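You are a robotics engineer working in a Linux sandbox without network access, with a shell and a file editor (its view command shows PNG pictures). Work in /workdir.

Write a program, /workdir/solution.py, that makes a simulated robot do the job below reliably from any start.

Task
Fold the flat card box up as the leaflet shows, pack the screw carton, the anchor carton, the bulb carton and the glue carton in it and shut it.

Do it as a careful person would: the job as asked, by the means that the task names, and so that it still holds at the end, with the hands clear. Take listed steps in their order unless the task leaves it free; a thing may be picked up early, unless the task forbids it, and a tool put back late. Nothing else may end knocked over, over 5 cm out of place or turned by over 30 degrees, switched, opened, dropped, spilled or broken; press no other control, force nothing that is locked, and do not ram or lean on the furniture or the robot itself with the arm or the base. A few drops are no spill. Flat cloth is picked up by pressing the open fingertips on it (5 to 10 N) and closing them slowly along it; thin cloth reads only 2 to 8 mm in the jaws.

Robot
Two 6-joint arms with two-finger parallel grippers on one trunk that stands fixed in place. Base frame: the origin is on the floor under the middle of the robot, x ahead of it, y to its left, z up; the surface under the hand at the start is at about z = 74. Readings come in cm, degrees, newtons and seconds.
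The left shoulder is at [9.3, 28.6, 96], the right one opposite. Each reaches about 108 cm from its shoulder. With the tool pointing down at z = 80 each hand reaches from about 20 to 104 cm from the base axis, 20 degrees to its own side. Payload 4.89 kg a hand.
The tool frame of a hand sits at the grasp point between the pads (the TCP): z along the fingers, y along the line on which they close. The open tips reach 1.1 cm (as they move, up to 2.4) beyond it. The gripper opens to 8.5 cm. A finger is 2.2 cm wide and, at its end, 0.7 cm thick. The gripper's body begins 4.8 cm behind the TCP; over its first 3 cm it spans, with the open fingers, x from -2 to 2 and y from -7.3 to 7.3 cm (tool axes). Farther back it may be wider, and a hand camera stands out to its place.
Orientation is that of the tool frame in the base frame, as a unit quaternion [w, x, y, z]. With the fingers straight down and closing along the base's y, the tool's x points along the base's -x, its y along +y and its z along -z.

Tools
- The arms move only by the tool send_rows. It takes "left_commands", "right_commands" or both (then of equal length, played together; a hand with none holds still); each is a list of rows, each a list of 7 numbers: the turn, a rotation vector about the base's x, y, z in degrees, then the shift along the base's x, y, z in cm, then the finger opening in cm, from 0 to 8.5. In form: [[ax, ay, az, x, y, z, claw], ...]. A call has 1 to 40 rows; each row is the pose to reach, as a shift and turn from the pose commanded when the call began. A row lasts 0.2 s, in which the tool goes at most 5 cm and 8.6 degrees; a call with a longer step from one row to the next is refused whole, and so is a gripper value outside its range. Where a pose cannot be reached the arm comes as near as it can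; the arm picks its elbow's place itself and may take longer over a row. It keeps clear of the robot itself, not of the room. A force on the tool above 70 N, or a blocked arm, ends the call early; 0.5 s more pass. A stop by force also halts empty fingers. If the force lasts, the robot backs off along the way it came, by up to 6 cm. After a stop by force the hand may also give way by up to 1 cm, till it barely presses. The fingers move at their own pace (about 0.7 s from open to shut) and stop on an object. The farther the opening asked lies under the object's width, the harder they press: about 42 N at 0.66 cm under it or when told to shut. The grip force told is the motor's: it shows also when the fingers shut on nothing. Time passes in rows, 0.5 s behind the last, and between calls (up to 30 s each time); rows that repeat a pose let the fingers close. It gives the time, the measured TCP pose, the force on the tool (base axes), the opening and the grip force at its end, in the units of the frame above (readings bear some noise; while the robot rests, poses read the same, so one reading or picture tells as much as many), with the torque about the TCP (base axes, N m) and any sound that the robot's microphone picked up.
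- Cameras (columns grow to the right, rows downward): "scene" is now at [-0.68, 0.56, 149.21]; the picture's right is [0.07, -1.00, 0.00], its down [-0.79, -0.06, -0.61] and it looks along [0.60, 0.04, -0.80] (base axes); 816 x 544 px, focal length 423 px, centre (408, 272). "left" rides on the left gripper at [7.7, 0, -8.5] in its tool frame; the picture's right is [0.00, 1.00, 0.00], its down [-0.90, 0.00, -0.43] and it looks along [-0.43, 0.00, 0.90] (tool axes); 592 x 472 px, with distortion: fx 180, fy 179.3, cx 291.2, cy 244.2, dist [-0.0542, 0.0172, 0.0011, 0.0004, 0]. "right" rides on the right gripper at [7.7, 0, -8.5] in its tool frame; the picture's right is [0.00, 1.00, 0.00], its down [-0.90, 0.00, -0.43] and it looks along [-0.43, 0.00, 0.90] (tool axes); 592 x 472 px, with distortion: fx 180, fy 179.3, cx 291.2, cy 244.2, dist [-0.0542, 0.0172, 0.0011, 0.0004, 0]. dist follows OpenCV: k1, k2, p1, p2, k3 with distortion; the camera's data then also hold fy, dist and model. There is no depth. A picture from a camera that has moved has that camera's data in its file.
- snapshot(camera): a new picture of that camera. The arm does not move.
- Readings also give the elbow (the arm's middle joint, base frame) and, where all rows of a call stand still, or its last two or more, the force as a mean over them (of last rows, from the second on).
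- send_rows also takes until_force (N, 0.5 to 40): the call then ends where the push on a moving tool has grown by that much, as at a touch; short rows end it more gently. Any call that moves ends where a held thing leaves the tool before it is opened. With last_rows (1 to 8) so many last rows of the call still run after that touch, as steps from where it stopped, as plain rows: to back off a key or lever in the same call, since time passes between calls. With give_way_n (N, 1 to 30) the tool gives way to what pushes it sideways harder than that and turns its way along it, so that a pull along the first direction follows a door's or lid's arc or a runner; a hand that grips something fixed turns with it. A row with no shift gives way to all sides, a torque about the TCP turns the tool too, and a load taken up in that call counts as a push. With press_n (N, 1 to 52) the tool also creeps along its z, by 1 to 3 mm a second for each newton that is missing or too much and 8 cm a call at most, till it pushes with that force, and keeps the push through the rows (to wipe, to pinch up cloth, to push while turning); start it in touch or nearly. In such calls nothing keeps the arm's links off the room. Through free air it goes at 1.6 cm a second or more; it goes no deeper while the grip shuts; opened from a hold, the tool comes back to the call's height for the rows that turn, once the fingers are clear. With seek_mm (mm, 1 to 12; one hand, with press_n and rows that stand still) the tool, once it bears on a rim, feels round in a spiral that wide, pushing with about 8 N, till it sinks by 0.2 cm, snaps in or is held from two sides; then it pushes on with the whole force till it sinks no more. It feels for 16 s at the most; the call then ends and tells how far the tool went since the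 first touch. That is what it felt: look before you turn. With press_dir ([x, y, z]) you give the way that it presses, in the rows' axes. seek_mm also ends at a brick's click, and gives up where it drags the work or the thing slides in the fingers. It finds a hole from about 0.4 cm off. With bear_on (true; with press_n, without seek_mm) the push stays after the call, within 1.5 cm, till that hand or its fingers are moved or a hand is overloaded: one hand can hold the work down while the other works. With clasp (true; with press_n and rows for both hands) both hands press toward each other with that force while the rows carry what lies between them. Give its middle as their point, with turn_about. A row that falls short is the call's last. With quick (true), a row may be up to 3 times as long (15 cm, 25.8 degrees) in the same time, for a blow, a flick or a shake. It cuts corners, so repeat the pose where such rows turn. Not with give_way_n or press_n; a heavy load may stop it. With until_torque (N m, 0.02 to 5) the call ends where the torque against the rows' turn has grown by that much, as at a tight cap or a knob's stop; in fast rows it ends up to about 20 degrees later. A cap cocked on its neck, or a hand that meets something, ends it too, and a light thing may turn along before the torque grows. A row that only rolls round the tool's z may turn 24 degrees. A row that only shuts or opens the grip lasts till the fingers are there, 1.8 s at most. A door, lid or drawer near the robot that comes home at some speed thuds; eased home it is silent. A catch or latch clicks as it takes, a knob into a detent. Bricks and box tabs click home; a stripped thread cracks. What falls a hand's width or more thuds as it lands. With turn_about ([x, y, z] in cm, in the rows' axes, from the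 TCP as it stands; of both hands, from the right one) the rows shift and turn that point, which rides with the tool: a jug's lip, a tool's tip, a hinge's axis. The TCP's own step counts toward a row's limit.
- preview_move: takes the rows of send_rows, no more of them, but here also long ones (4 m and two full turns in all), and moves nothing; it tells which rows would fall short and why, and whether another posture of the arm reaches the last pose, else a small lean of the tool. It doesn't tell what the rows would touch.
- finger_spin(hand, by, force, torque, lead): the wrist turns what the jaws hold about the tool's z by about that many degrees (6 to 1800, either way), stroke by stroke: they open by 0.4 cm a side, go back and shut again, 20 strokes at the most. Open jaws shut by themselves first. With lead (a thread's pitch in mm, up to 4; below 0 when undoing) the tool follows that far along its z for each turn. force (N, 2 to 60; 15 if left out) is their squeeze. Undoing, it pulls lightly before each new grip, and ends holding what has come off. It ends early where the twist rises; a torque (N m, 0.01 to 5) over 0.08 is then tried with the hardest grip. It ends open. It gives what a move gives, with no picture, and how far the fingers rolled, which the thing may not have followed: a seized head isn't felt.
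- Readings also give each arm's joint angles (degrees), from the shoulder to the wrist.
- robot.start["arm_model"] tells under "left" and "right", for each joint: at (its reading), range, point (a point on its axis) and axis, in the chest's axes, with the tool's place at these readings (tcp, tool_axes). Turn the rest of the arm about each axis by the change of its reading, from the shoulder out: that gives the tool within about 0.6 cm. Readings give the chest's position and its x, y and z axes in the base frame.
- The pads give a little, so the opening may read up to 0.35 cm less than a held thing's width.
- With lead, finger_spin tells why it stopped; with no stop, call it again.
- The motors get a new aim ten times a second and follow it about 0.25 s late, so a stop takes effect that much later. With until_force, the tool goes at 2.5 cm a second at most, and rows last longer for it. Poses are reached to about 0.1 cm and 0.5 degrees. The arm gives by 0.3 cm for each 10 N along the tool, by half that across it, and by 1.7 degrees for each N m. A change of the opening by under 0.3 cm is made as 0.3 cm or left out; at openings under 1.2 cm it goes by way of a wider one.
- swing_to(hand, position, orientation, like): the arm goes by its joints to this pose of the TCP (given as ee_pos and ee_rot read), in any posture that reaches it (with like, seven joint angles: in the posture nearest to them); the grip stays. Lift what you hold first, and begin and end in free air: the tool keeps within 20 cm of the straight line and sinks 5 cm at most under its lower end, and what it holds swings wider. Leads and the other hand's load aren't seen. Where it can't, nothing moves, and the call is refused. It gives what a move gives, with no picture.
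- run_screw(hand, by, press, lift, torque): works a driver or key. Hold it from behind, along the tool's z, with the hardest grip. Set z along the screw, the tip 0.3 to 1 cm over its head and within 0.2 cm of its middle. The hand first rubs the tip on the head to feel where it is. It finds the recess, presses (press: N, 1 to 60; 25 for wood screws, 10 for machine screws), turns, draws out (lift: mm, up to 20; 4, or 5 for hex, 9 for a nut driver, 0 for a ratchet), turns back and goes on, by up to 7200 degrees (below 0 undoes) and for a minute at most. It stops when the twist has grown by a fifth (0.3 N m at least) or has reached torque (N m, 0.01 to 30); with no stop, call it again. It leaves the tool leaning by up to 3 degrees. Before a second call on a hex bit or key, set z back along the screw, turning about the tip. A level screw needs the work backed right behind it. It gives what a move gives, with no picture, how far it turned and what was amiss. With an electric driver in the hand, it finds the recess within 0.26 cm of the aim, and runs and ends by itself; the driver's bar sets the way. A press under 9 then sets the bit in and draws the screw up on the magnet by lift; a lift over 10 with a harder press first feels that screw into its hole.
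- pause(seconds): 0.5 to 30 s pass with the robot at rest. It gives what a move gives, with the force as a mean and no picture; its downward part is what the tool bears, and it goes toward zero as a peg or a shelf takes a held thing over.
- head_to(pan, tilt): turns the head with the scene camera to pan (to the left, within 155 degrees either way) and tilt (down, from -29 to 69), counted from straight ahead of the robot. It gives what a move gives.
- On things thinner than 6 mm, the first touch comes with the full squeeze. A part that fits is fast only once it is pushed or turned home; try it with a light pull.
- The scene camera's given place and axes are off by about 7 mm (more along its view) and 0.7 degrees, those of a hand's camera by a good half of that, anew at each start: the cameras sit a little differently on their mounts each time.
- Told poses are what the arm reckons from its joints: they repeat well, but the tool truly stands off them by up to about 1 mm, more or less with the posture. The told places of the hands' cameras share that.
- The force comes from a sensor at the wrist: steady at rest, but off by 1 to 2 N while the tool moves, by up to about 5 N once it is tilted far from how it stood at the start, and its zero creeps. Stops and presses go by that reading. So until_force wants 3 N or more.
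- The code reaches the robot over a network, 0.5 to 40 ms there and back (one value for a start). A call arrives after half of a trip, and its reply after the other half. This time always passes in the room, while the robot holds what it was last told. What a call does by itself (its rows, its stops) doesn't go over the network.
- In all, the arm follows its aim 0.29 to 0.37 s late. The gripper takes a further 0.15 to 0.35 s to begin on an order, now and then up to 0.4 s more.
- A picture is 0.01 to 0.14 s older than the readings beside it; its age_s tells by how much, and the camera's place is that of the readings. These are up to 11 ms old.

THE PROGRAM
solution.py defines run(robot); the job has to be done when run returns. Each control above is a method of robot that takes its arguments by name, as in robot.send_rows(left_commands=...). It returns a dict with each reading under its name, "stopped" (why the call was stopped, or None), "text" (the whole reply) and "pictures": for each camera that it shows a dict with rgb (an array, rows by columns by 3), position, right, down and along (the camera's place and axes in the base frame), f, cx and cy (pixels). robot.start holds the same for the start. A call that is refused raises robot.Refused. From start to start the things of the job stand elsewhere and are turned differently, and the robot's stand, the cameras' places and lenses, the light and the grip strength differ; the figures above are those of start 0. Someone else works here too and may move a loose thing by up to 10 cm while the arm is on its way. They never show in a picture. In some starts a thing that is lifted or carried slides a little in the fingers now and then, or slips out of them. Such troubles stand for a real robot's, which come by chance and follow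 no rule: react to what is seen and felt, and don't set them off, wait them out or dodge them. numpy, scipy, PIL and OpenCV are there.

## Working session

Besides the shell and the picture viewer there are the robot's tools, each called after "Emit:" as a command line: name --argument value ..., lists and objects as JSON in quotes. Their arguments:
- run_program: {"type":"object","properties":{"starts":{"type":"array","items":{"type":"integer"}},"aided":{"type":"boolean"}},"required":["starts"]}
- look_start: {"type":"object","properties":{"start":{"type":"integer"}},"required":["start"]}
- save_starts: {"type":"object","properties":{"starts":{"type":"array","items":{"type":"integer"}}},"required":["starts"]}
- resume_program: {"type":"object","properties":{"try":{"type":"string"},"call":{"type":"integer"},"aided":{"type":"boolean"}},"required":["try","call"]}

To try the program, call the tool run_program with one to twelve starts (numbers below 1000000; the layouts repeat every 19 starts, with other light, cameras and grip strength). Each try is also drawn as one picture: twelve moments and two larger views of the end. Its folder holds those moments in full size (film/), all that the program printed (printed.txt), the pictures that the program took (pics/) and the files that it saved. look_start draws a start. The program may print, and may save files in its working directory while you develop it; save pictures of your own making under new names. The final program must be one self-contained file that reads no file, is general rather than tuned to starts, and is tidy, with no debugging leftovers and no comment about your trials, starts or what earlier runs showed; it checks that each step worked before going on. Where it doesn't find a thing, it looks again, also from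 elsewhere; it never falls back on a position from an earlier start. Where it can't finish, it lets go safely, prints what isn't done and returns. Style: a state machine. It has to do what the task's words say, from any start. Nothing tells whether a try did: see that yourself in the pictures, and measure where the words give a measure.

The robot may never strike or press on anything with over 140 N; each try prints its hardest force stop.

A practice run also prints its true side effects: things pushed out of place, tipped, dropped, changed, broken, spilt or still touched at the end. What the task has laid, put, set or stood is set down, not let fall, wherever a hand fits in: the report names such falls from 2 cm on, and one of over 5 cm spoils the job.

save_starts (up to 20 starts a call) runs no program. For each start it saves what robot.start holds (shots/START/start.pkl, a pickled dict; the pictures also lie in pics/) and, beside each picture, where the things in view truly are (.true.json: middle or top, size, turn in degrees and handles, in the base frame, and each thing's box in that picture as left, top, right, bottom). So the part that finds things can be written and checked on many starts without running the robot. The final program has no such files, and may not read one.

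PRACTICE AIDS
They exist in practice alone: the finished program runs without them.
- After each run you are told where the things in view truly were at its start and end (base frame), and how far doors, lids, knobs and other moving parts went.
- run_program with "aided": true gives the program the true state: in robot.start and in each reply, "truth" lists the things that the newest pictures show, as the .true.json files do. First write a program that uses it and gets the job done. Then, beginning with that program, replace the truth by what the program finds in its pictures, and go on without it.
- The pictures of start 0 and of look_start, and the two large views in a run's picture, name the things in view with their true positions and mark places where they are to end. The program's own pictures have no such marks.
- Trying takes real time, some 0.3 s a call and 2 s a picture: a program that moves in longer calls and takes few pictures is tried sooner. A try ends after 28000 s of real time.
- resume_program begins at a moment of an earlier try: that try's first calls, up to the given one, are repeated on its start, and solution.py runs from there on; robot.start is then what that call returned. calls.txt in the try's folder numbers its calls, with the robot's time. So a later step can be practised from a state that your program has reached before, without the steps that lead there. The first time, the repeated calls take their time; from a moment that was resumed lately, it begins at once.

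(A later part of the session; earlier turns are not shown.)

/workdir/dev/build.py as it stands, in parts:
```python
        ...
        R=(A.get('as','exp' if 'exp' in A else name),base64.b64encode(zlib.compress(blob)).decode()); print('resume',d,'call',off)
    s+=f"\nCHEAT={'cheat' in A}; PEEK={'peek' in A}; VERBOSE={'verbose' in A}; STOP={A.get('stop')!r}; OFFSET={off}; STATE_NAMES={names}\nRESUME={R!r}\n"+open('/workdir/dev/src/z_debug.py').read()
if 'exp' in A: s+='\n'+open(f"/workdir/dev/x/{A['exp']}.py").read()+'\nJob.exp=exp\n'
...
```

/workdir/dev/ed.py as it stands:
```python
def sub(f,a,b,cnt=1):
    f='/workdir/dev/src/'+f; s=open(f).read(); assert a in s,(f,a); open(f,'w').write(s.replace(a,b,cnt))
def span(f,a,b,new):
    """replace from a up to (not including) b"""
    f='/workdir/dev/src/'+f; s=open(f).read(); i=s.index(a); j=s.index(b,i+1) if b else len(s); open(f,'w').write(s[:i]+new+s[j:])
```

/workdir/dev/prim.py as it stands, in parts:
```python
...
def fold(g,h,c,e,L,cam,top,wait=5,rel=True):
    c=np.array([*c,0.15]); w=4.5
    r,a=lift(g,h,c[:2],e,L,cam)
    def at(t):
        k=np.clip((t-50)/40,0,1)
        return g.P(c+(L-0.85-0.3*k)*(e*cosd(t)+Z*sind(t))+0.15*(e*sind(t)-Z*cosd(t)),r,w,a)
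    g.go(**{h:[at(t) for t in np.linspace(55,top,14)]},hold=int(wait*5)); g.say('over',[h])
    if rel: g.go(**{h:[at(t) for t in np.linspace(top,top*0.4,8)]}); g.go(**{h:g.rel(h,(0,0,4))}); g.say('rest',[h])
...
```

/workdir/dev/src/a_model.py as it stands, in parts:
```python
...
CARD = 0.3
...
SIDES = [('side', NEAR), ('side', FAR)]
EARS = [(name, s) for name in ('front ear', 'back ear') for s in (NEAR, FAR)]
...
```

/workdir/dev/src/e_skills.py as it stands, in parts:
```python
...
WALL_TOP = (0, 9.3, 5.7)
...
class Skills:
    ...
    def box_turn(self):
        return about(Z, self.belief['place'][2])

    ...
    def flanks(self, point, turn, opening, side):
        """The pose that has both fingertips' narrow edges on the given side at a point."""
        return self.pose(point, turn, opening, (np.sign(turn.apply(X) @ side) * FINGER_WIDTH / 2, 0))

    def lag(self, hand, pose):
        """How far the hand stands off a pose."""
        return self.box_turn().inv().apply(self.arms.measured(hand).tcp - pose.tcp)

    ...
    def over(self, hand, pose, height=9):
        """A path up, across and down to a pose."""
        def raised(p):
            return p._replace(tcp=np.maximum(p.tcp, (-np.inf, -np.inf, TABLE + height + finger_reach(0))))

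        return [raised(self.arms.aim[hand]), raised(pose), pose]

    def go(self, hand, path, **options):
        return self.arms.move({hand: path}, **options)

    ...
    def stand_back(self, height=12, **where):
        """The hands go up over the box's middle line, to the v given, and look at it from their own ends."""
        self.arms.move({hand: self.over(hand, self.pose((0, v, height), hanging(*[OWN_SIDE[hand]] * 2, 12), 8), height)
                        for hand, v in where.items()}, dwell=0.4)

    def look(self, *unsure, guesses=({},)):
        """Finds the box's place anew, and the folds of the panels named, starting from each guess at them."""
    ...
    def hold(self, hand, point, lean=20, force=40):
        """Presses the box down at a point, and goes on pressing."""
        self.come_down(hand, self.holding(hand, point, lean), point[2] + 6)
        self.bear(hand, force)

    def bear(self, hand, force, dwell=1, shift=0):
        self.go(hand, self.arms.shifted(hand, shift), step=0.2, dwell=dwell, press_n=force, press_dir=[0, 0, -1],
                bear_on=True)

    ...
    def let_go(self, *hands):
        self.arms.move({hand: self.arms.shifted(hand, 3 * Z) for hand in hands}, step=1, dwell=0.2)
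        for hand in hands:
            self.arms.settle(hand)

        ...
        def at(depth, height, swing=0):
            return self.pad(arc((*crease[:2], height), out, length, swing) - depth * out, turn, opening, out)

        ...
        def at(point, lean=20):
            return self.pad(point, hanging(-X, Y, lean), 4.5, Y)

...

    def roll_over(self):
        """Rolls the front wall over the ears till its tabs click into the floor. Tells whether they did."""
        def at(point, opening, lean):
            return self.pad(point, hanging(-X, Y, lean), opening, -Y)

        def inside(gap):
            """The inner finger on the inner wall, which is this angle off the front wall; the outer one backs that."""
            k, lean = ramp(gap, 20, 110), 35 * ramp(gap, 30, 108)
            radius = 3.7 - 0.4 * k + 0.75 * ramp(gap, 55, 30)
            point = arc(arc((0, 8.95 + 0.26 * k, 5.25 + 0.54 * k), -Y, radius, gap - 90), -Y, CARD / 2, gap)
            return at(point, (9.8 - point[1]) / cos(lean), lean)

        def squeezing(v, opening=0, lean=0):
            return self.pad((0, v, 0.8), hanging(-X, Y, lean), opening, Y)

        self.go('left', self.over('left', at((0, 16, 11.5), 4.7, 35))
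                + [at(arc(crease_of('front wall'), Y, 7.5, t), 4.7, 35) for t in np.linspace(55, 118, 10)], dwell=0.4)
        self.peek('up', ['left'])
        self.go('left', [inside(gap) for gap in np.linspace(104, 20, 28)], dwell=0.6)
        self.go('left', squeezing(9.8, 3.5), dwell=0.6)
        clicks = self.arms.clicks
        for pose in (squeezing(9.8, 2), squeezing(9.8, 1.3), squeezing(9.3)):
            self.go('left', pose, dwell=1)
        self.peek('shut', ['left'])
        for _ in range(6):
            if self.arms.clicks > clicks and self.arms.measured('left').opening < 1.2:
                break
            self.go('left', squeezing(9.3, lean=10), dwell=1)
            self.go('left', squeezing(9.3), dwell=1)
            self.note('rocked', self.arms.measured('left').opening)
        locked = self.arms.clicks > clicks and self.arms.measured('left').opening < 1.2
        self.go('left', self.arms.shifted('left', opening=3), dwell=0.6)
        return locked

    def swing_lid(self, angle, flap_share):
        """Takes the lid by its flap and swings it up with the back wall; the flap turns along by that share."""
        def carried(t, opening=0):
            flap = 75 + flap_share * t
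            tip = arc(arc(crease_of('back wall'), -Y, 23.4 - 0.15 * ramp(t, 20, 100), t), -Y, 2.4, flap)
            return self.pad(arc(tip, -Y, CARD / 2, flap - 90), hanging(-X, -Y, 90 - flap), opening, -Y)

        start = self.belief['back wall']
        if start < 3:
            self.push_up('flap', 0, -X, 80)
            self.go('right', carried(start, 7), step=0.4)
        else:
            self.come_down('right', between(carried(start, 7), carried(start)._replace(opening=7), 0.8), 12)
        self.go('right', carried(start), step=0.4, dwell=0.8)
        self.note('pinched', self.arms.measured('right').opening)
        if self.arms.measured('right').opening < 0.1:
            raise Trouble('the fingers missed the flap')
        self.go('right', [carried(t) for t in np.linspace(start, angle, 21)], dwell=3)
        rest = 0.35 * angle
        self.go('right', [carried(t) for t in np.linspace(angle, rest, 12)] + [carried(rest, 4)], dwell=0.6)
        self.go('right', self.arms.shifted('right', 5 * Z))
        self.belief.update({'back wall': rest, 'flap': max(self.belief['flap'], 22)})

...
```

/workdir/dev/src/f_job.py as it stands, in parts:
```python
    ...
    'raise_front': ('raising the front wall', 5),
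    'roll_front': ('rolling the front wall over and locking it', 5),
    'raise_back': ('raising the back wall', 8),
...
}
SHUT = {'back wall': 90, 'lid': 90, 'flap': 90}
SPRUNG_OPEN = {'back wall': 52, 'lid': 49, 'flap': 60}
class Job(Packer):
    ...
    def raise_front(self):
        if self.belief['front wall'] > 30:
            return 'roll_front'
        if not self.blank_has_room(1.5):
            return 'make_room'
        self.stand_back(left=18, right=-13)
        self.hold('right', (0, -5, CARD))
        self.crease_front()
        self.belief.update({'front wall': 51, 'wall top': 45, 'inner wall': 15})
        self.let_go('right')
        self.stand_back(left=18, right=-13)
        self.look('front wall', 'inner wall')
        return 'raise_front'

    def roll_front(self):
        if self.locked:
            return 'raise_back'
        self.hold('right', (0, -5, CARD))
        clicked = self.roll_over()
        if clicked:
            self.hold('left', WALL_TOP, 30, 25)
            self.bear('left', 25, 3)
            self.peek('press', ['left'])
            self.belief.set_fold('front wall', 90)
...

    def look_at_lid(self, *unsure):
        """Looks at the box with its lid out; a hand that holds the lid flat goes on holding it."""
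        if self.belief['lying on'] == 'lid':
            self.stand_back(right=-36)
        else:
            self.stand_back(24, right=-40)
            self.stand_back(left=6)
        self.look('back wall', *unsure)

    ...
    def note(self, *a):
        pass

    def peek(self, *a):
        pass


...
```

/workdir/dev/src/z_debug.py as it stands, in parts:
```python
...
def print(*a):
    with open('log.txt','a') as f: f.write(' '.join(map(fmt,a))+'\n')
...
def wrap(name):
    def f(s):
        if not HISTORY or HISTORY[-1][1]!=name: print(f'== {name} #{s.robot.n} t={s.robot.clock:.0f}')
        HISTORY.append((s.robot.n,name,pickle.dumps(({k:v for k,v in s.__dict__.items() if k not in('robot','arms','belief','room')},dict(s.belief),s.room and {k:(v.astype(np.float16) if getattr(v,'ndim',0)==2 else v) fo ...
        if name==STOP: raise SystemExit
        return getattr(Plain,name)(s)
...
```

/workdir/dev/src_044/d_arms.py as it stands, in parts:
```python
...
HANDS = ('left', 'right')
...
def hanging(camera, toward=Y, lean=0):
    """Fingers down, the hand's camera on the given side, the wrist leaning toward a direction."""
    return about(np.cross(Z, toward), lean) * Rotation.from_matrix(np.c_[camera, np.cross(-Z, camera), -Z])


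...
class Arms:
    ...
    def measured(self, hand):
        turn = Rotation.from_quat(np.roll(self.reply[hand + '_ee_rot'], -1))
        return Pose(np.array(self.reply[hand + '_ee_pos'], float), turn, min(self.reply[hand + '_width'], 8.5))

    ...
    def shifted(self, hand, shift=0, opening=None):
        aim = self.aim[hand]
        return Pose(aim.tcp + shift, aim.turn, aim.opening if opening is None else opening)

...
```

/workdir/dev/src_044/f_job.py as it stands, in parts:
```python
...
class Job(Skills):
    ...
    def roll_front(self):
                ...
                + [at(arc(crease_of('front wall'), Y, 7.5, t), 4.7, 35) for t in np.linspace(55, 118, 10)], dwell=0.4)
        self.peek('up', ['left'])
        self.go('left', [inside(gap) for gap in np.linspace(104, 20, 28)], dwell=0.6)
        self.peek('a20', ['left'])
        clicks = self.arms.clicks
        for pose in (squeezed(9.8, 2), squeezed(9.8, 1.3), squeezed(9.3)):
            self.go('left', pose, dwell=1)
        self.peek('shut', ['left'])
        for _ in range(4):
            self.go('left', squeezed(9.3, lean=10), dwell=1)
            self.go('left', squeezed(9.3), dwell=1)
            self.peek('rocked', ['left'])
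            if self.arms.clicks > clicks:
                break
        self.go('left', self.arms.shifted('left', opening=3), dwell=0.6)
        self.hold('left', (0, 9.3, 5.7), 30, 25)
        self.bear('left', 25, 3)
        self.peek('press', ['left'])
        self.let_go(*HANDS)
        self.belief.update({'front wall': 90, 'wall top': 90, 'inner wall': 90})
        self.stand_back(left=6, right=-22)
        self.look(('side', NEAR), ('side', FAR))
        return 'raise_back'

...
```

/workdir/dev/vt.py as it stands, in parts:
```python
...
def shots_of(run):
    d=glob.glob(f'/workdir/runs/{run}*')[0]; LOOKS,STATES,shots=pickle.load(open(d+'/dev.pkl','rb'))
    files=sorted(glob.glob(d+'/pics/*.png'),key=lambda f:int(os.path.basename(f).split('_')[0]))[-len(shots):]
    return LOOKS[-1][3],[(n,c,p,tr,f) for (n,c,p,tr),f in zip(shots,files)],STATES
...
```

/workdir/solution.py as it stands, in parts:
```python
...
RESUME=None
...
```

View /workdir/dev/m.png

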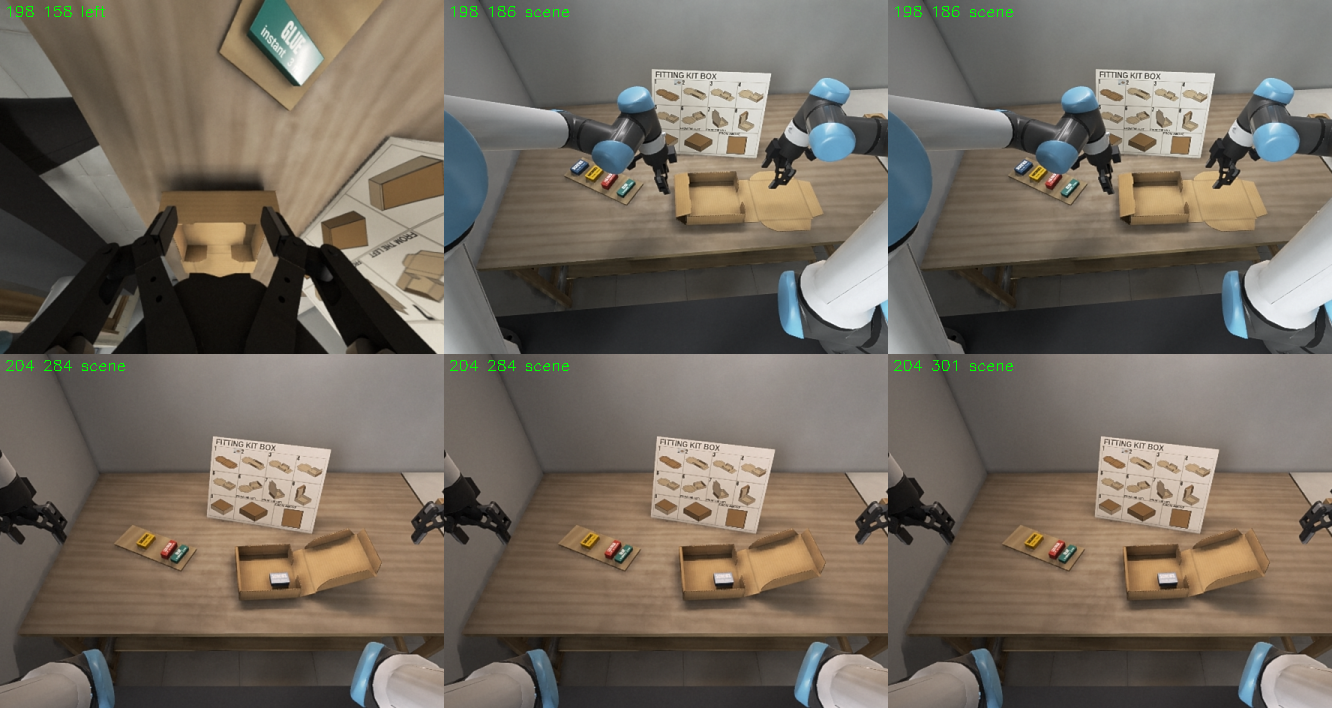

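```bash
cd /workdir/dev; cp -r src src_049; python - <<'E'
from ed import *
span('e_skills.py',"        for _ in range(6):\n            if self.arms.clicks","        locked =",'''        for _ in range(4):
            if self.arms.clicks > clicks and self.arms.measured('left').opening < 1.2:
                break
            self.go('left', squeezing(9.3, lean=10), dwell=1)
            self.peek('lean', ['left'])
            self.go('left', squeezing(9.3), dwell=1)
            self.note('rocked', self.arms.measured('left').opening)
            self.peek('rock', ['left'])
            if self.arms.clicks == clicks and self.arms.measured('left').opening < 1.2:
                self.bear('left', 50, 2)
                self.note('pushed', self.lag('left', squeezing(9.3)), self.arms.reply['left_grip_force'])
                self.peek('down', ['left'])
''')
E
python build.py peek resume=049_start198:roll_front stop=raise_back
```

```text
resume /workdir/runs/049_start198 call 159
```

Emit:
resume_program --try "049_start198" --call 159 --aided true

```text
start 198: the program ran to its end; ended at 676 s after 168 calls; force stops 0; side effects: none; picture: runs/050_start198/film.png
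truly, at the start (base frame, cm): flat card box middle [48.0, -17.6, 74.1], turned 154.0 degrees; screw carton middle [69.7, 31.1, 75.9], turned -36.0 degrees; flat card box inside top [47.9, -17.8, 74.3], turned 154.0 degrees; anchor carton middle [65.8, 25.0, 75.9], turned -33.0 degrees; bulb carton middle [61.9, 19.0, 76.2], turned -30.0 degrees; glue carton middle [58.0, 12.9, 75.8], turned -36.0 degrees; box leaflet middle [83.1, -19.2, 87.3], turned -100.0 degrees; flat card box left front ear middle [63.9, -11.9, 74.1], turned to -0.0 degrees (shut 90.0, open 0.0); flat card box left side middle [58.5, -22.9, 74.1], turned to -0.0 degrees (shut 90.0, open 0.0); goods board middle [63.8, 22.0, 74.4], turned -33.0 degrees; flat card box front wall middle [53.5, -6.7, 74.1], turned to -0.0 degrees (shut 90.0, open 0.0); flat card box wall top middle [54.7, -4.1, 74.1], turned to -0.0 degrees (shut 90.0, open 0.0); flat card box inner wall middle [56.0, -1.6, 74.1], turned to -0.0 degrees (shut 90.0, open 0.0); flat card box left back ear middle [53.0, -33.8, 74.1], turned to 0.0 degrees (shut 90.0, open 0.0); flat card box back wall middle [42.6, -28.6, 74.1], turned to -0.0 degrees (shut 90.0, open 0.0); flat card box right front ear middle [43.0, -1.5, 74.1], turned to -0.0 degrees (shut 90.0, open 0.0)
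truly, at the end (base frame, cm): flat card box middle [48.3, -6.3, 74.3], turned 106.0 degrees; screw carton middle [69.7, 31.1, 75.9], turned -36.0 degrees; flat card box inside top [48.2, -6.4, 74.4], turned 106.0 degrees; anchor carton middle [65.8, 25.0, 75.9], turned -33.0 degrees; bulb carton middle [61.9, 19.0, 76.2], turned -30.0 degrees; glue carton middle [58.0, 12.9, 75.8], turned -36.0 degrees; flat card box left lid wing middle [28.0, -23.3, 74.0], turned to 1.4 degrees (shut 90.0, open 0.0); flat card box left back ear middle [41.0, -14.9, 76.8], turned to 87.8 degrees (shut 90.0, open 0.0); flat card box left side middle [50.9, -15.0, 76.9], turned to 91.5 degrees (shut 90.0, open 0.0); goods board middle [63.8, 22.0, 74.4], turned -33.0 degrees
truly, parts that move: flat card box left front ear turns from 90 (shut) to 0 (open) degrees: -0 at the start, -68.5 to 153.6 on the way, 88.5 at the end; flat card box left side turns from 90 (shut) to 0 (open) degrees: -0 at the start, -0 to 157.9 on the way, 91.5 at the end; flat card box front wall turns from 90 (shut) to 0 (open) degrees: -0 at the start, -0 to 90.7 on the way, 52 at the end; flat card box wall top turns from 90 (shut) to 0 (open) degrees: -0 at the start, -0 to 61.9 on the way, 32.3 at the end; flat card box inner wall turns from 90 (shut) to 0 (open) degrees: -0 at the start, -0 to 137 on the way, 79.3 at the end; flat card box left back ear turns from 90 (shut) to 0 (open) degrees: 0 at the start, -68.5 to 154.1 on the way, 87.8 at the end; flat card box back wall turns from 90 (shut) to 0 (open) degrees: -0 at the start, -1 to 8.6 on the way, -0.3 at the end; flat card box right front ear turns from 90 (shut) to 0 (open) degrees: -0 at the start, -70.5 to 154.1 on the way, 88.9 at the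 end
```

```bash
cd /workdir/dev; ./L | head -32 | cut -c1-130
```

```text
12:18:55
##### 050_start198
== roll_front #159 t=0
  . up #164 L (1,-0,1) 4.73 R (-4,6,38) 6.60 S+=90 S-=89 FE+=90 FE-=90 BE+=89 BE-=89 FW=88 WT=8 IW=72
  . shut #170 L (-2,1,-10) 1.20 R (-5,5,41) 6.55 FW=91 WT=51 IW=125
  . lean #172 L (2,-8,-5) 1.51 R (-5,5,41) 6.55 
   rocked 0.91
  . rock #174 L (-1,2,-3) 0.91 R (-5,5,40) 6.55 WT=58 IW=121
   pushed (0.06,0.06,-0.5) 23.60
  . down #176 L (-11,15,50) 0.91 R (-4,3,42) 6.43 WT=60 IW=120
  . lean #178 L (-6,2,34) 1.49 R (-4,6,41) 6.55 
   rocked 1.56
  . rock #180 L (-5,9,33) 1.56 R (-4,6,41) 6.55 
  . lean #182 L (-3,-2,34) 1.49 R (-4,7,41) 6.55 
   rocked 1.56
  . rock #184 L (-4,9,33) 1.56 R (-4,6,41) 6.55 
  . lean #186 L (-3,-1,34) 1.49 R (-4,7,41) 6.55 
   rocked 1.61
  . rock #188 L (-5,9,33) 1.61 R (-4,7,40) 6.55 
  look #195 (47.5,-15.3,-26.6) off(0.05,0.81,-0.01) m0.10 FW=43/52 IW=10/79 
  . up #200 L (2,9,5) 4.92 R (-4,-1,40) 6.60 FE+=90 FW=90 off(0.08,0.82,0.13)
  . shut #206 L (0,18,6) 1.01 R (-4,-6,40) 6.53 WT=56 IW=122 off(0.11,0.68,-0.07)
  . lean #208 L (-0,8,8) 1.39 R (-4,-6,40) 6.53 WT=49 IW=124 off(0.11,0.68,-0.07)
   rocked 0.91
  . rock #210 L (-0,18,6) 0.91 R (-4,-6,40) 6.53 WT=58 IW=121 off(0.11,0.68,-0.07)
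   pushed (0.21,0.64,-0.49) 22.30
  . down #212 L (-8,22,50) 0.91 R (-4,-7,40) 6.53  off(0.14,0.62,-0.07)
  . lean #214 L (1,26,33) 1.49 R (-4,-7,40) 6.53 IW=120 off(0.14,0.62,-0.07)
   rocked 1.97
  . rock #216 L (3,27,30) 1.97 R (-5,-8,41) 6.55 WT=56 off(0.14,0.62,-0.07)
  . lean #218 L (3,24,33) 1.51 R (-4,-8,40) 6.55 WT=54 IW=121 off(0.14,0.62,-0.07)
   rocked 2.11
```

```bash
cd /workdir/dev; python - <<'E'
from ed import *
span('e_skills.py',"        self.go('left', self.over('left', at((0, 16, 11.5)","    def swing_lid",'''        # Of the two creases at the top the weaker would take all the fold: a wipe close over them sets the lower one.
        wipe = [at((0, v, z), 1.7, 35) for v, z in ((15, 3.2), (13.4, 3.7), (12.1, 4.8), (10.3, 5.85), (8, 5.75), (8.1, 4.6))]
        self.go('left', self.over('left', wipe[0], 12))
        self.go('left', wipe[:-1], step=0.5)
        self.peek('wipe', ['left'])
        self.go('left', wipe[-1], step=0.3, dwell=2)
        self.peek('cap', ['left'])
        self.go('left', [wipe[-2], inside(90)], step=0.5)
        self.peek('up', ['left'])
        self.go('left', [inside(gap) for gap in np.linspace(90, 20, 24)], dwell=0.6)
        self.peek('20', ['left'])
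        self.go('left', squeezing(9.8, 3.5), dwell=0.6)
        clicks = self.arms.clicks
        for pose in (squeezing(9.8, 2), squeezing(9.8, 1.3), squeezing(9.3)):
            self.go('left', pose, dwell=1)
        self.peek('shut', ['left'])
        for _ in range(4):
            if self.arms.clicks > clicks and self.arms.measured('left').opening < 1.2:
                break
            self.go('left', squeezing(9.3, lean=10), dwell=1)
            self.go('left', squeezing(9.3), dwell=1)
            self.note('rocked', self.arms.measured('left').opening)
        self.go('left', self.arms.shifted('left', self.box_turn().apply(Y), 8.5), step=0.5, dwell=0.6)
        self.go('left', self.arms.shifted('left', 10 * Z), step=1.5)

''')
span('f_job.py',"        self.hold('right', (0, -5, CARD))\n        clicked","    def look_at_lid",'''        self.hold('right', (0, -5, CARD))
        if self.belief['front wall'] < 66:
            self.roll_over()
        else:
            self.hold('left', WALL_TOP, 30, 25)
            self.bear('left', 25 if self.arms.clicks else 40, 3)
            self.peek('press', ['left'])
        pressed = self.belief['front wall'] >= 66
        self.let_go(*HANDS)
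        self.stand_back(left=16, right=-16)
        self.look('front wall', guesses=(ROLLED, UNROLLED))
        self.locked = pressed and self.belief['front wall'] >= 66
        if self.locked:
            self.belief.update(ROLLED)
        return 'roll_front'

''')
sub('f_job.py',"SHUT = {","ROLLED = dict.fromkeys([*SIDES, *EARS, 'front wall', 'wall top', 'inner wall'], 90)\nUNROLLED = {'front wall': 51, 'wall top': 45, 'inner wall': 15}\nSHUT = {")
sub('f_job.py',"self.belief.update({'front wall': 51, 'wall top': 45, 'inner wall': 15})","self.belief.update(UNROLLED)")
sub('z_debug.py',"if name==STOP: raise","if name==STOP or (STOP and RESUME and len(HISTORY)>4): raise")
E
python build.py peek resume=049_start198:roll_front stop=raise_back
```

```text
resume /workdir/runs/049_start198 call 159
```

Emit:
resume_program --try "049_start198" --call 159 --aided true

```text
start 198: the program ran to its end; ended at 668 s after 141 calls; force stops 0; side effects: none; picture: runs/051_start198/film.png
truly, at the start (base frame, cm): flat card box middle [48.0, -17.6, 74.1], turned 154.0 degrees; screw carton middle [69.7, 31.1, 75.9], turned -36.0 degrees; flat card box inside top [47.9, -17.8, 74.3], turned 154.0 degrees; anchor carton middle [65.8, 25.0, 75.9], turned -33.0 degrees; bulb carton middle [61.9, 19.0, 76.2], turned -30.0 degrees; glue carton middle [58.0, 12.9, 75.8], turned -36.0 degrees; box leaflet middle [83.1, -19.2, 87.3], turned -100.0 degrees; flat card box left front ear middle [63.9, -11.9, 74.1], turned to -0.0 degrees (shut 90.0, open 0.0); flat card box left side middle [58.5, -22.9, 74.1], turned to -0.0 degrees (shut 90.0, open 0.0); goods board middle [63.8, 22.0, 74.4], turned -33.0 degrees; flat card box front wall middle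 [53.5, -6.7, 74.1], turned to -0.0 degrees (shut 90.0, open 0.0); flat card box wall top middle [54.7, -4.1, 74.1], turned to -0.0 degrees (shut 90.0, open 0.0); flat card box inner wall middle [56.0, -1.6, 74.1], turned to -0.0 degrees (shut 90.0, open 0.0); flat card box left back ear middle [53.0, -33.8, 74.1], turned to 0.0 degrees (shut 90.0, open 0.0); flat card box back wall middle [42.6, -28.6, 74.1], turned to -0.0 degrees (shut 90.0, open 0.0); flat card box right front ear middle [43.0, -1.5, 74.1], turned to -0.0 degrees (shut 90.0, open 0.0)
truly, at the end (base frame, cm): flat card box middle [50.9, -17.7, 74.2], turned 180.0 degrees; screw carton middle [69.7, 31.1, 75.9], turned -36.0 degrees; flat card box inside top [50.9, -17.8, 74.3], turned 180.0 degrees; anchor carton middle [65.8, 25.0, 75.9], turned -33.0 degrees; bulb carton middle [61.9, 19.0, 76.2], turned -30.0 degrees; glue carton middle [58.0, 12.9, 75.8], turned -36.0 degrees; flat card box right lid wing middle [40.2, -41.9, 74.2], turned to 0.0 degrees (shut 90.0, open 0.0); flat card box lid middle [50.9, -41.6, 74.1], turned to 0.0 degrees (shut 90.0, open 0.0); flat card box lid flap middle [50.9, -52.8, 74.1], turned to 0.0 degrees (shut 90.0, open 0.0); flat card box right back ear middle [44.7, -27.0, 76.6], turned to 88.5 degrees (shut 90.0, open 0.0); flat card box back wall middle [50.9, -29.9, 74.1], turned to -0.0 degrees (shut 90.0, open 0.0); flat card box left back ear middle [57.1, -27.1, 76.6], turned to 88.7 degrees (shut 90.0, open 0.0); flat card box left lid wing middle [61.6, -42.0, 74.2], turned to 0.0 degrees (shut 90.0, open 0.0); flat card box right side middle [41.9, -17.6, 76.7], turned to 91.8 degrees (shut 90.0, open 0.0); goods board middle [63.8, 22.0,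 74.4], turned -33.0 degrees; flat card box left side middle [60.0, -17.7, 76.7], turned to 91.4 degrees (shut 90.0, open 0.0)
truly, parts that move: flat card box left front ear turns from 90 (shut) to 0 (open) degrees: -0 at the start, -0 to 96.2 on the way, 88.4 at the end; flat card box left side turns from 90 (shut) to 0 (open) degrees: -0 at the start, -0 to 91.5 on the way, 91.4 at the end; flat card box front wall turns from 90 (shut) to 0 (open) degrees: -0 at the start, -0 to 90.7 on the way, 52.2 at the end; flat card box wall top turns from 90 (shut) to 0 (open) degrees: -0 at the start, -0 to 58.5 on the way, 32.3 at the end; flat card box inner wall turns from 90 (shut) to 0 (open) degrees: -0 at the start, -0 to 139 on the way, 80.5 at the end; flat card box left back ear turns from 90 (shut) to 0 (open) degrees: 0 at the start, 0 to 88.7 on the way, 88.7 at the end; flat card box back wall turns from 90 (shut) to 0 (open) degrees: -0 at the start, -0 to 0.2 on the way, -0 at the end; flat card box right front ear turns from 90 (shut) to 0 (open) degrees: -0 at the start, -0 to 96.2 on the way, 88.9 at the end
```

```bash
cd /workdir/dev; ./L | head -22 | cut -c1-130
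```

```text
12:28:58
##### 051_start198
== roll_front #159 t=0
  . wipe #165 L (1,8,8) 2.04 R (-5,4,39) 6.55 S+=90 S-=89 FE+=96 FE-=96 BE+=89 BE-=89 FW=91 WT=10 IW=59
  . cap #167 L (-3,3,31) 2.28 R (-5,2,38) 6.60 IW=67
  . up #169 L (1,0,2) 4.80 R (-6,2,41) 6.53 FE+=91 FE-=91 IW=79
  . 20 #172 L (-3,-3,4) 2.57 R (-4,2,41) 6.53 FE-=90 WT=19 IW=136
  . shut #177 L (-1,0,-11) 1.15 R (-6,7,40) 6.55 WT=51 IW=125
   rocked 0.91
   rocked 0.91
   rocked 0.91
   rocked 0.91
  look #193 (50.6,-17.6,-0.95) m0.04 FW=51 WT=60/32 IW=40/80 
  . wipe #199 L (1,3,2) 1.80 R (-5,5,38) 6.55 S-=91 FE+=90 FW=90
  . cap #201 L (1,1,-1) 1.92 R (-5,4,38) 6.55 FW=89 WT=36 IW=107
  . up #203 L (0,2,1) 4.61 R (-5,4,38) 6.55 FW=85 WT=32 IW=80
  . 20 #206 L (-1,-3,-2) 2.57 R (-5,4,38) 6.55 S+=91 FW=89 WT=36 IW=122
  . shut #211 L (-2,-4,-0) 0.91 R (-5,4,38) 6.55 WT=58
   rocked 0.91
   rocked 0.91
   rocked 0.91
   rocked 0.91
```

```bash
cd /workdir/dev; python - <<'E'
from ed import *
span('e_skills.py',"        # Of the two creases","        self.peek('20'",'''        self.go('left', self.over('left', at((0, 16, 7), 4.7, 35), 12))
        self.go('left', [at((0, v, z), 4.7, 35) for v, z in ((13.9, 6.3), (11, 6.9), (8.5, 6.7), (6.1, 6.7))],
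                step=0.8, dwell=0.4)
        self.peek('up', ['left'])
        self.go('left', [inside(gap) for gap in np.linspace(104, 20, 28)], dwell=0.6)
''')
sub('e_skills.py',"    def roll_over(self):",'''    def flatten_wall_top(self):
        """Stands the front wall up and presses its top flat, for when one crease there has taken all the fold."""
        path = [self.flanks((0, v, z), hanging(Y, Y, 45), 6, -Y)
                for v, z in ((15, 3.6), (12.8, 3.9), (11.4, 4.6), (9.7, 5), (9.3, 5.7), (8.6, 6.3))]
        self.go('left', self.over('left', path[0], 12))
        self.go('left', path, step=0.4, dwell=0.4)
        self.peek('over', ['left'])
        self.go('left', [self.pose((0, 9.1, z), hanging(Y, Y, lean), 6) for lean, z in ((20, 5.55), (0, 5.3))], step=0.2)
        self.peek('rolled', ['left'])
        self.bear('left', 45, 4)
        self.peek('flat', ['left'])
        self.let_go('left')

    def roll_over(self):''')
sub('f_job.py',"            self.roll_over()\n","            if self.visits['roll_front'] > 1:\n                self.flatten_wall_top()\n            self.roll_over()\n")
sub('f_job.py',"locking it', 5)","locking it', 8)")
E
python build.py peek resume=051_start198:roll_front:1 stop=raise_back
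```

```text
resume /workdir/runs/051_start198 call 193
```

Emit:
resume_program --try "051_start198" --call 193 --aided true

```text
start 198: the program ran to its end; ended at 565 s after 52 calls; force stops 1, the hardest at 70 N; side effects: none; picture: runs/052_start198/film.png
truly, at the start (base frame, cm): flat card box middle [48.0, -17.6, 74.1], turned 154.0 degrees; screw carton middle [69.7, 31.1, 75.9], turned -36.0 degrees; flat card box inside top [47.9, -17.8, 74.3], turned 154.0 degrees; anchor carton middle [65.8, 25.0, 75.9], turned -33.0 degrees; bulb carton middle [61.9, 19.0, 76.2], turned -30.0 degrees; glue carton middle [58.0, 12.9, 75.8], turned -36.0 degrees; box leaflet middle [83.1, -19.2, 87.3], turned -100.0 degrees; flat card box left front ear middle [63.9, -11.9, 74.1], turned to -0.0 degrees (shut 90.0, open 0.0); flat card box left side middle [58.5, -22.9, 74.1], turned to -0.0 degrees (shut 90.0, open 0.0); goods board middle [63.8, 22.0, 74.4], turned -33.0 degrees; flat card box front wall middle [53.5, -6.7, 74.1], turned to -0.0 degrees (shut 90.0, open 0.0); flat card box wall top middle [54.7, -4.1, 74.1], turned to -0.0 degrees (shut 90.0, open 0.0); flat card box inner wall middle [56.0, -1.6, 74.1], turned to -0.0 degrees (shut 90.0, open 0.0); flat card box left back ear middle [53.0, -33.8, 74.1], turned to 0.0 degrees (shut 90.0, open 0.0); flat card box back wall middle [42.6, -28.6, 74.1], turned to -0.0 degrees (shut 90.0, open 0.0); flat card box right front ear middle [43.0, -1.5, 74.1], turned to -0.0 degrees (shut 90.0, open 0.0)
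truly, at the end (base frame, cm): flat card box middle [50.8, -19.6, 74.2], turned 179.0 degrees; screw carton middle [69.7, 31.1, 75.9], turned -36.0 degrees; flat card box inside top [50.8, -19.8, 74.3], turned 179.0 degrees; anchor carton middle [65.8, 25.0, 75.9], turned -33.0 degrees; bulb carton middle [61.9, 19.0, 76.2], turned -30.0 degrees; glue carton middle [58.0, 12.9, 75.8], turned -36.0 degrees; flat card box inner wall middle [50.9, -9.5, 79.2], turned to 73.8 degrees (shut 90.0, open 0.0); flat card box wall top middle [51.0, -6.9, 78.5], turned to 46.3 degrees (shut 90.0, open 0.0); flat card box front wall middle [50.9, -8.4, 76.2], turned to 52.3 degrees (shut 90.0, open 0.0); flat card box right back ear middle [44.4, -29.0, 76.7], turned to 88.3 degrees (shut 90.0, open 0.0); flat card box right front ear middle [44.7, -10.2, 76.7], turned to 88.6 degrees (shut 90.0, open 0.0); flat card box left back ear middle [56.9, -29.1, 76.7], turned to 88.5 degrees (shut 90.0, open 0.0); flat card box left front ear middle [57.1, -10.3, 76.7], turned to 88.1 degrees (shut 90.0, open 0.0); flat card box back wall middle [50.6, -31.9, 74.2], turned to -0.0 degrees (shut 90.0, open 0.0); flat card box lid middle [50.4, -43.6, 74.1], turned to 0.0 degrees (shut 90.0, open 0.0); flat card box right side middle [41.7, -19.5, 76.7], turned to 90.5 degrees (shut 90.0, open 0.0)
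truly, parts that move: flat card box left front ear turns from 90 (shut) to 0 (open) degrees: -0 at the start, -0 to 96.2 on the way, 88.1 at the end; flat card box left side turns from 90 (shut) to 0 (open) degrees: -0 at the start, -0 to 90.7 on the way, 90.4 at the end; flat card box front wall turns from 90 (shut) to 0 (open) degrees: -0 at the start, -0 to 90.7 on the way, 52.3 at the end; flat card box wall top turns from 90 (shut) to 0 (open) degrees: -0 at the start, -0 to 86.7 on the way, 46.3 at the end; flat card box inner wall turns from 90 (shut) to 0 (open) degrees: -0 at the start, -0 to 139 on the way, 73.8 at the end; flat card box left back ear turns from 90 (shut) to 0 (open) degrees: 0 at the start, 0 to 88.7 on the way, 88.5 at the end; flat card box back wall turns from 90 (shut) to 0 (open) degrees: -0 at the start, -0 to 0.2 on the way, -0 at the end; flat card box right front ear turns from 90 (shut) to 0 (open) degrees: -0 at the start, -0 to 96.2 on the way, 88.6 at the end
```

```bash
cd /workdir/dev; ./L | head -22 | cut -c1-130; head -2 ../runs/051*/calls.txt; tail -1 ../runs/051*/calls.txt
```

```text
12:35:23
##### 052_start198
== roll_front #193 t=0
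  . over #199 L (2,3,1) 6.07 R (-6,2,38) 6.60 S+=91 S-=91 FE+=91 FE-=91 BE+=89 BE-=89 FW=90 WT=36 IW=80
  . rolled #201 L (-1,3,9) 6.17 R (-5,2,38) 6.55 WT=45
  . flat #203 L (-6,5,45) 6.55 R (-4,3,39) 6.60 FE-=90 WT=87 IW=76
  . up #208 L (2,1,1) 4.80 R (-5,2,39) 6.60 FE+=89 FW=83 WT=46 IW=74
  . 20 #210 L (0,-1,1) 2.45 R (-5,2,39) 6.55 FW=88 WT=59 IW=101
  . shut #215 L (1,-2,-0) 0.91 R (-5,2,39) 6.55 FW=90 WT=64 IW=116 off(0.23,-0.11,0.04)
   rocked 0.91
   rocked 0.91
   rocked 0.91
   rocked 0.91
  look #231 (50.7,-17.7,-0.73) m0.04 FW=51 WT=60/41 IW=40/79 
   ! #236 ['stopped in row 21 (right hand): the force on the tool passed its limit at 70 N (the readings are from after the stop);
Setback in rolling the front wall over and locking it: a move ended early: stopped in row 21 (right hand): the force on the tool p
== recover #236 t=548
  look #245 (50.7,-19.6,-0.83) m0.02 S+=92 S-=91 FE+=80/88 FE-=76/89 BE+=91 BE-=93/88 WT=60/46 IW=40/74 
== fold_sides #245 t=565
END #245 t=565
1 4.3 s send_rows
2 4.3 s snapshot
300 667.9 s send_rows
```

```bash
cd /workdir/dev; cat > t5.py <<'E'
from vt import *
for r in ('051','052'):
    B,S,_=shots_of(r)
    for n,c,p,tr,f in S:
        if c!='scene' and n<246 and n>190 and not(r=='051' and n>193):
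            ax=np.array([p[k] for k in ('right','down','along')]); t=np.array([[0,1,0],[-.9,0,-.43],[-.43,0,.9]]); t/=np.linalg.norm(t,axis=1)[:,None]
            R=ax.T@t; tcp=np.array(p['position'])-R@[7.7,0,-8.5]; print(r,n,c,tcp,end='; ')
E
python t5.py; sed -n '228,240p' ../runs/052*/calls.txt | tr '\n' ';'; ./P 4 0.6 052:199,203,215,229
```

```text
051 192 left [50.9  -1.49 87.22]; 051 193 right [ 50.19 -33.98  87.25]; 052 199 left [50.68 -6.93 80.89]; 052 201 left [50.67 -8.58 81.59]; 052 203 left [50.68 -8.72 81.02]; 052 208 left [50.74 -8.42 81.08]; 052 210 left [50.71 -9.17 77.47]; 052 215 left [50.75 -8.48 77.12]; 052 230 left [50.82 -1.47 87.22]; 052 231 right [ 50.32 -33.94  87.19]; 052 244 left [50.56 -6.33 89.2 ]; 052 245 right [ 50.27 -32.77  89.15]; 228 531.2 s send_rows;229 531.2 s snapshot;230 531.2 s snapshot;231 531.2 s snapshot;232 533.6 s send_rows;233 536.9 s send_rows;234 539.5 s send_rows;235 543.1 s send_rows;236 547.6 s send_rows;237 550.6 s send_rows;238 552.3 s send_rows;239 554.0 s send_rows;240 559.9 s send_rows;
```

View /workdir/dev/m.png

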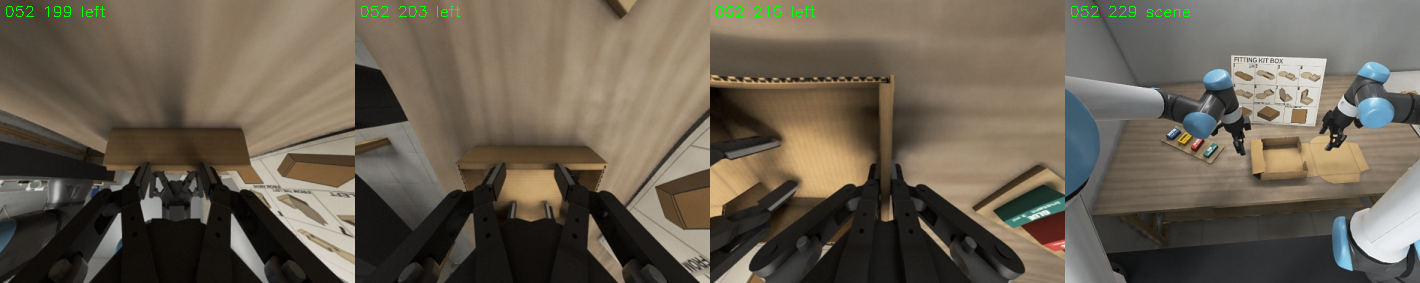

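```bash
cd /workdir/dev; wc -l src/*; cat src/a_model.py
```

```text
  112 src/a_model.py
  184 src/b_vision.py
  198 src/c_table.py
   92 src/d_arms.py
  522 src/e_skills.py
  289 src/f_job.py
   91 src/z_debug.py
 1488 total
"""Folds the flat card box up, packs the four cartons in it and shuts it.

Lengths are in cm, angles in degrees, forces in newtons. The box frame has its origin on the table
under the middle of the box's floor: u points away from the robot, v from the lid to the front wall.
"""
from collections import Counter, namedtuple

import cv2
import numpy as np
from scipy import ndimage, optimize, signal
from scipy.spatial.transform import Rotation

X, Y, Z = np.eye(3)
TABLE = 74.0
NEAR, FAR = -1, 1


class Trouble(Exception):
    """A step did not work out."""


def sin(angle):
    return np.sin(np.radians(angle))


def cos(angle):
    return np.cos(np.radians(angle))


def about(axis, angle):
    return Rotation.from_rotvec(np.multiply(axis, angle), degrees=True)


def ramp(value, start, end):
    """0 at start, 1 at end, and level beyond them."""
    return np.clip((value - start) / (end - start), 0, 1)


def placed(points, place, height=TABLE):
    """Points of a thing that stands at place (x, y, yaw), in the base frame."""
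    c, s = cos(place[2]), sin(place[2])
    return np.asarray(points, float) @ [[c, s, 0], [-s, c, 0], [0, 0, 1]] + [place[0], place[1], height]


def along(corners, spacing):
    """Evenly spread points on a line through corners (u, v), and the line's direction at each."""
    points, ways = [], []
    corners = np.c_[corners, np.zeros(len(corners))]
    for a, b in zip(corners, corners[1:]):
        length = np.linalg.norm(b - a)
        count = int(np.ceil(length / spacing))
        points += [a + (b - a) * (k + 0.5) / count for k in range(count)]
        ways += [(b - a) / length] * count
    return np.array(points), np.array(ways)


# ---------------------------------------------------------------- the box and the goods

CARD = 0.3
Panel = namedtuple('Panel', 'parent crease out length outline')


def mirrored(*half):
    return [*half, *[(-u, v) for u, v in half[::-1]]]


def blank_panels():
    """The flat blank: each panel's parent, a point of its crease, its way out from there, its outline."""
    panels = {
        'floor': Panel(None, (0, 0), Y, 0, mirrored((9.15, 9.65), (9.15, -9.65))),
        'front wall': Panel('floor', (0, 9.65), Y, 5.1, mirrored((9.3, 14.75), (9.3, 9.65))),
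        'wall top': Panel('front wall', (0, 14.75), Y, 0.65, mirrored((8.95, 15.4), (8.95, 14.75))),
        'inner wall': Panel('wall top', (0, 15.4), Y, 4.95, mirrored(
            (3.4, 20.35), (3.5, 20.65), (6.6, 20.65), (6.7, 20.35), (8.65, 20.35), (8.95, 15.4))),
        'back wall': Panel('floor', (0, -9.65), -Y, 5.12, mirrored((9.3, -9.65), (9.3, -14.77))),
        'lid': Panel('back wall', (0, -14.77), -Y, 18.3, mirrored((8.75, -14.77), (8.75, -33.06))),
        'flap': Panel('lid', (0, -33.06), -Y, 4.25, mirrored((8.2, -33.06), (7.0, -37.3))),
    }
    for s in (NEAR, FAR):
        panels['side', s] = Panel('floor', (9.15 * s, 0), X * s, 5.15, [
            (u * s, v) for u, v in ((9.15, 9.35), (14.3, 9.35), (14.3, -9.35), (9.15, -9.35))])
        for name, end in (('front ear', 1), ('back ear', -1)):
            panels[name, s] = Panel(('side', s), (0, 9.35 * end), Y * end, 5.9, [
                (u * s, v * end) for u, v in ((9.4, 9.35), (14.05, 9.35), (14.05, 13.3), (13, 15.25), (9.4, 15.25))])
        panels['wing', s] = Panel('lid', (8.7 * s, 0), X * s, 4.3, [
            (u * s, v) for u, v in ((8.7, -15.3), (9.6, -15.45), (10.5, -16.1), (11.3, -17.1), (12.1, -18.4),
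                                    (13.0, -20.1), (13.0, -30.75), (8.7, -32.4))])
    return panels


PANELS = blank_panels()
SIDES = [('side', NEAR), ('side', FAR)]
EARS = [(name, s) for name in ('front ear', 'back ear') for s in (NEAR, FAR)]
EDGES = {name: along(panel.outline + panel.outline[:1], 0.7) for name, panel in PANELS.items()}
CARTONS = {'screw': (6.0, 4.0, 2.0), 'anchor': (6.0, 4.0, 2.0), 'bulb': (7.0, 2.6, 2.6), 'glue': (7.5, 2.8, 1.8)}
BOARD = (11.0, 29.0, 0.9)


def folded(folds):
    """For each panel the matrix and shift that take it from the flat blank to where these folds put it."""
    frames = {None: (np.eye(3), np.zeros(3))}
    for name, panel in PANELS.items():
        matrix, shift = frames[panel.parent]
        if folds[name]:
            pivot = np.array([*panel.crease, CARD / 2])
            turned = matrix @ about(np.cross(panel.out, Z), folds[name]).as_matrix()
            matrix, shift = turned, shift + (matrix - turned) @ pivot
        frames[name] = matrix, shift
    level, origin = frames[folds['lying on']]
    return {name: (level.T @ matrix, level.T @ (shift - origin)) for name, (matrix, shift) in frames.items()}
```

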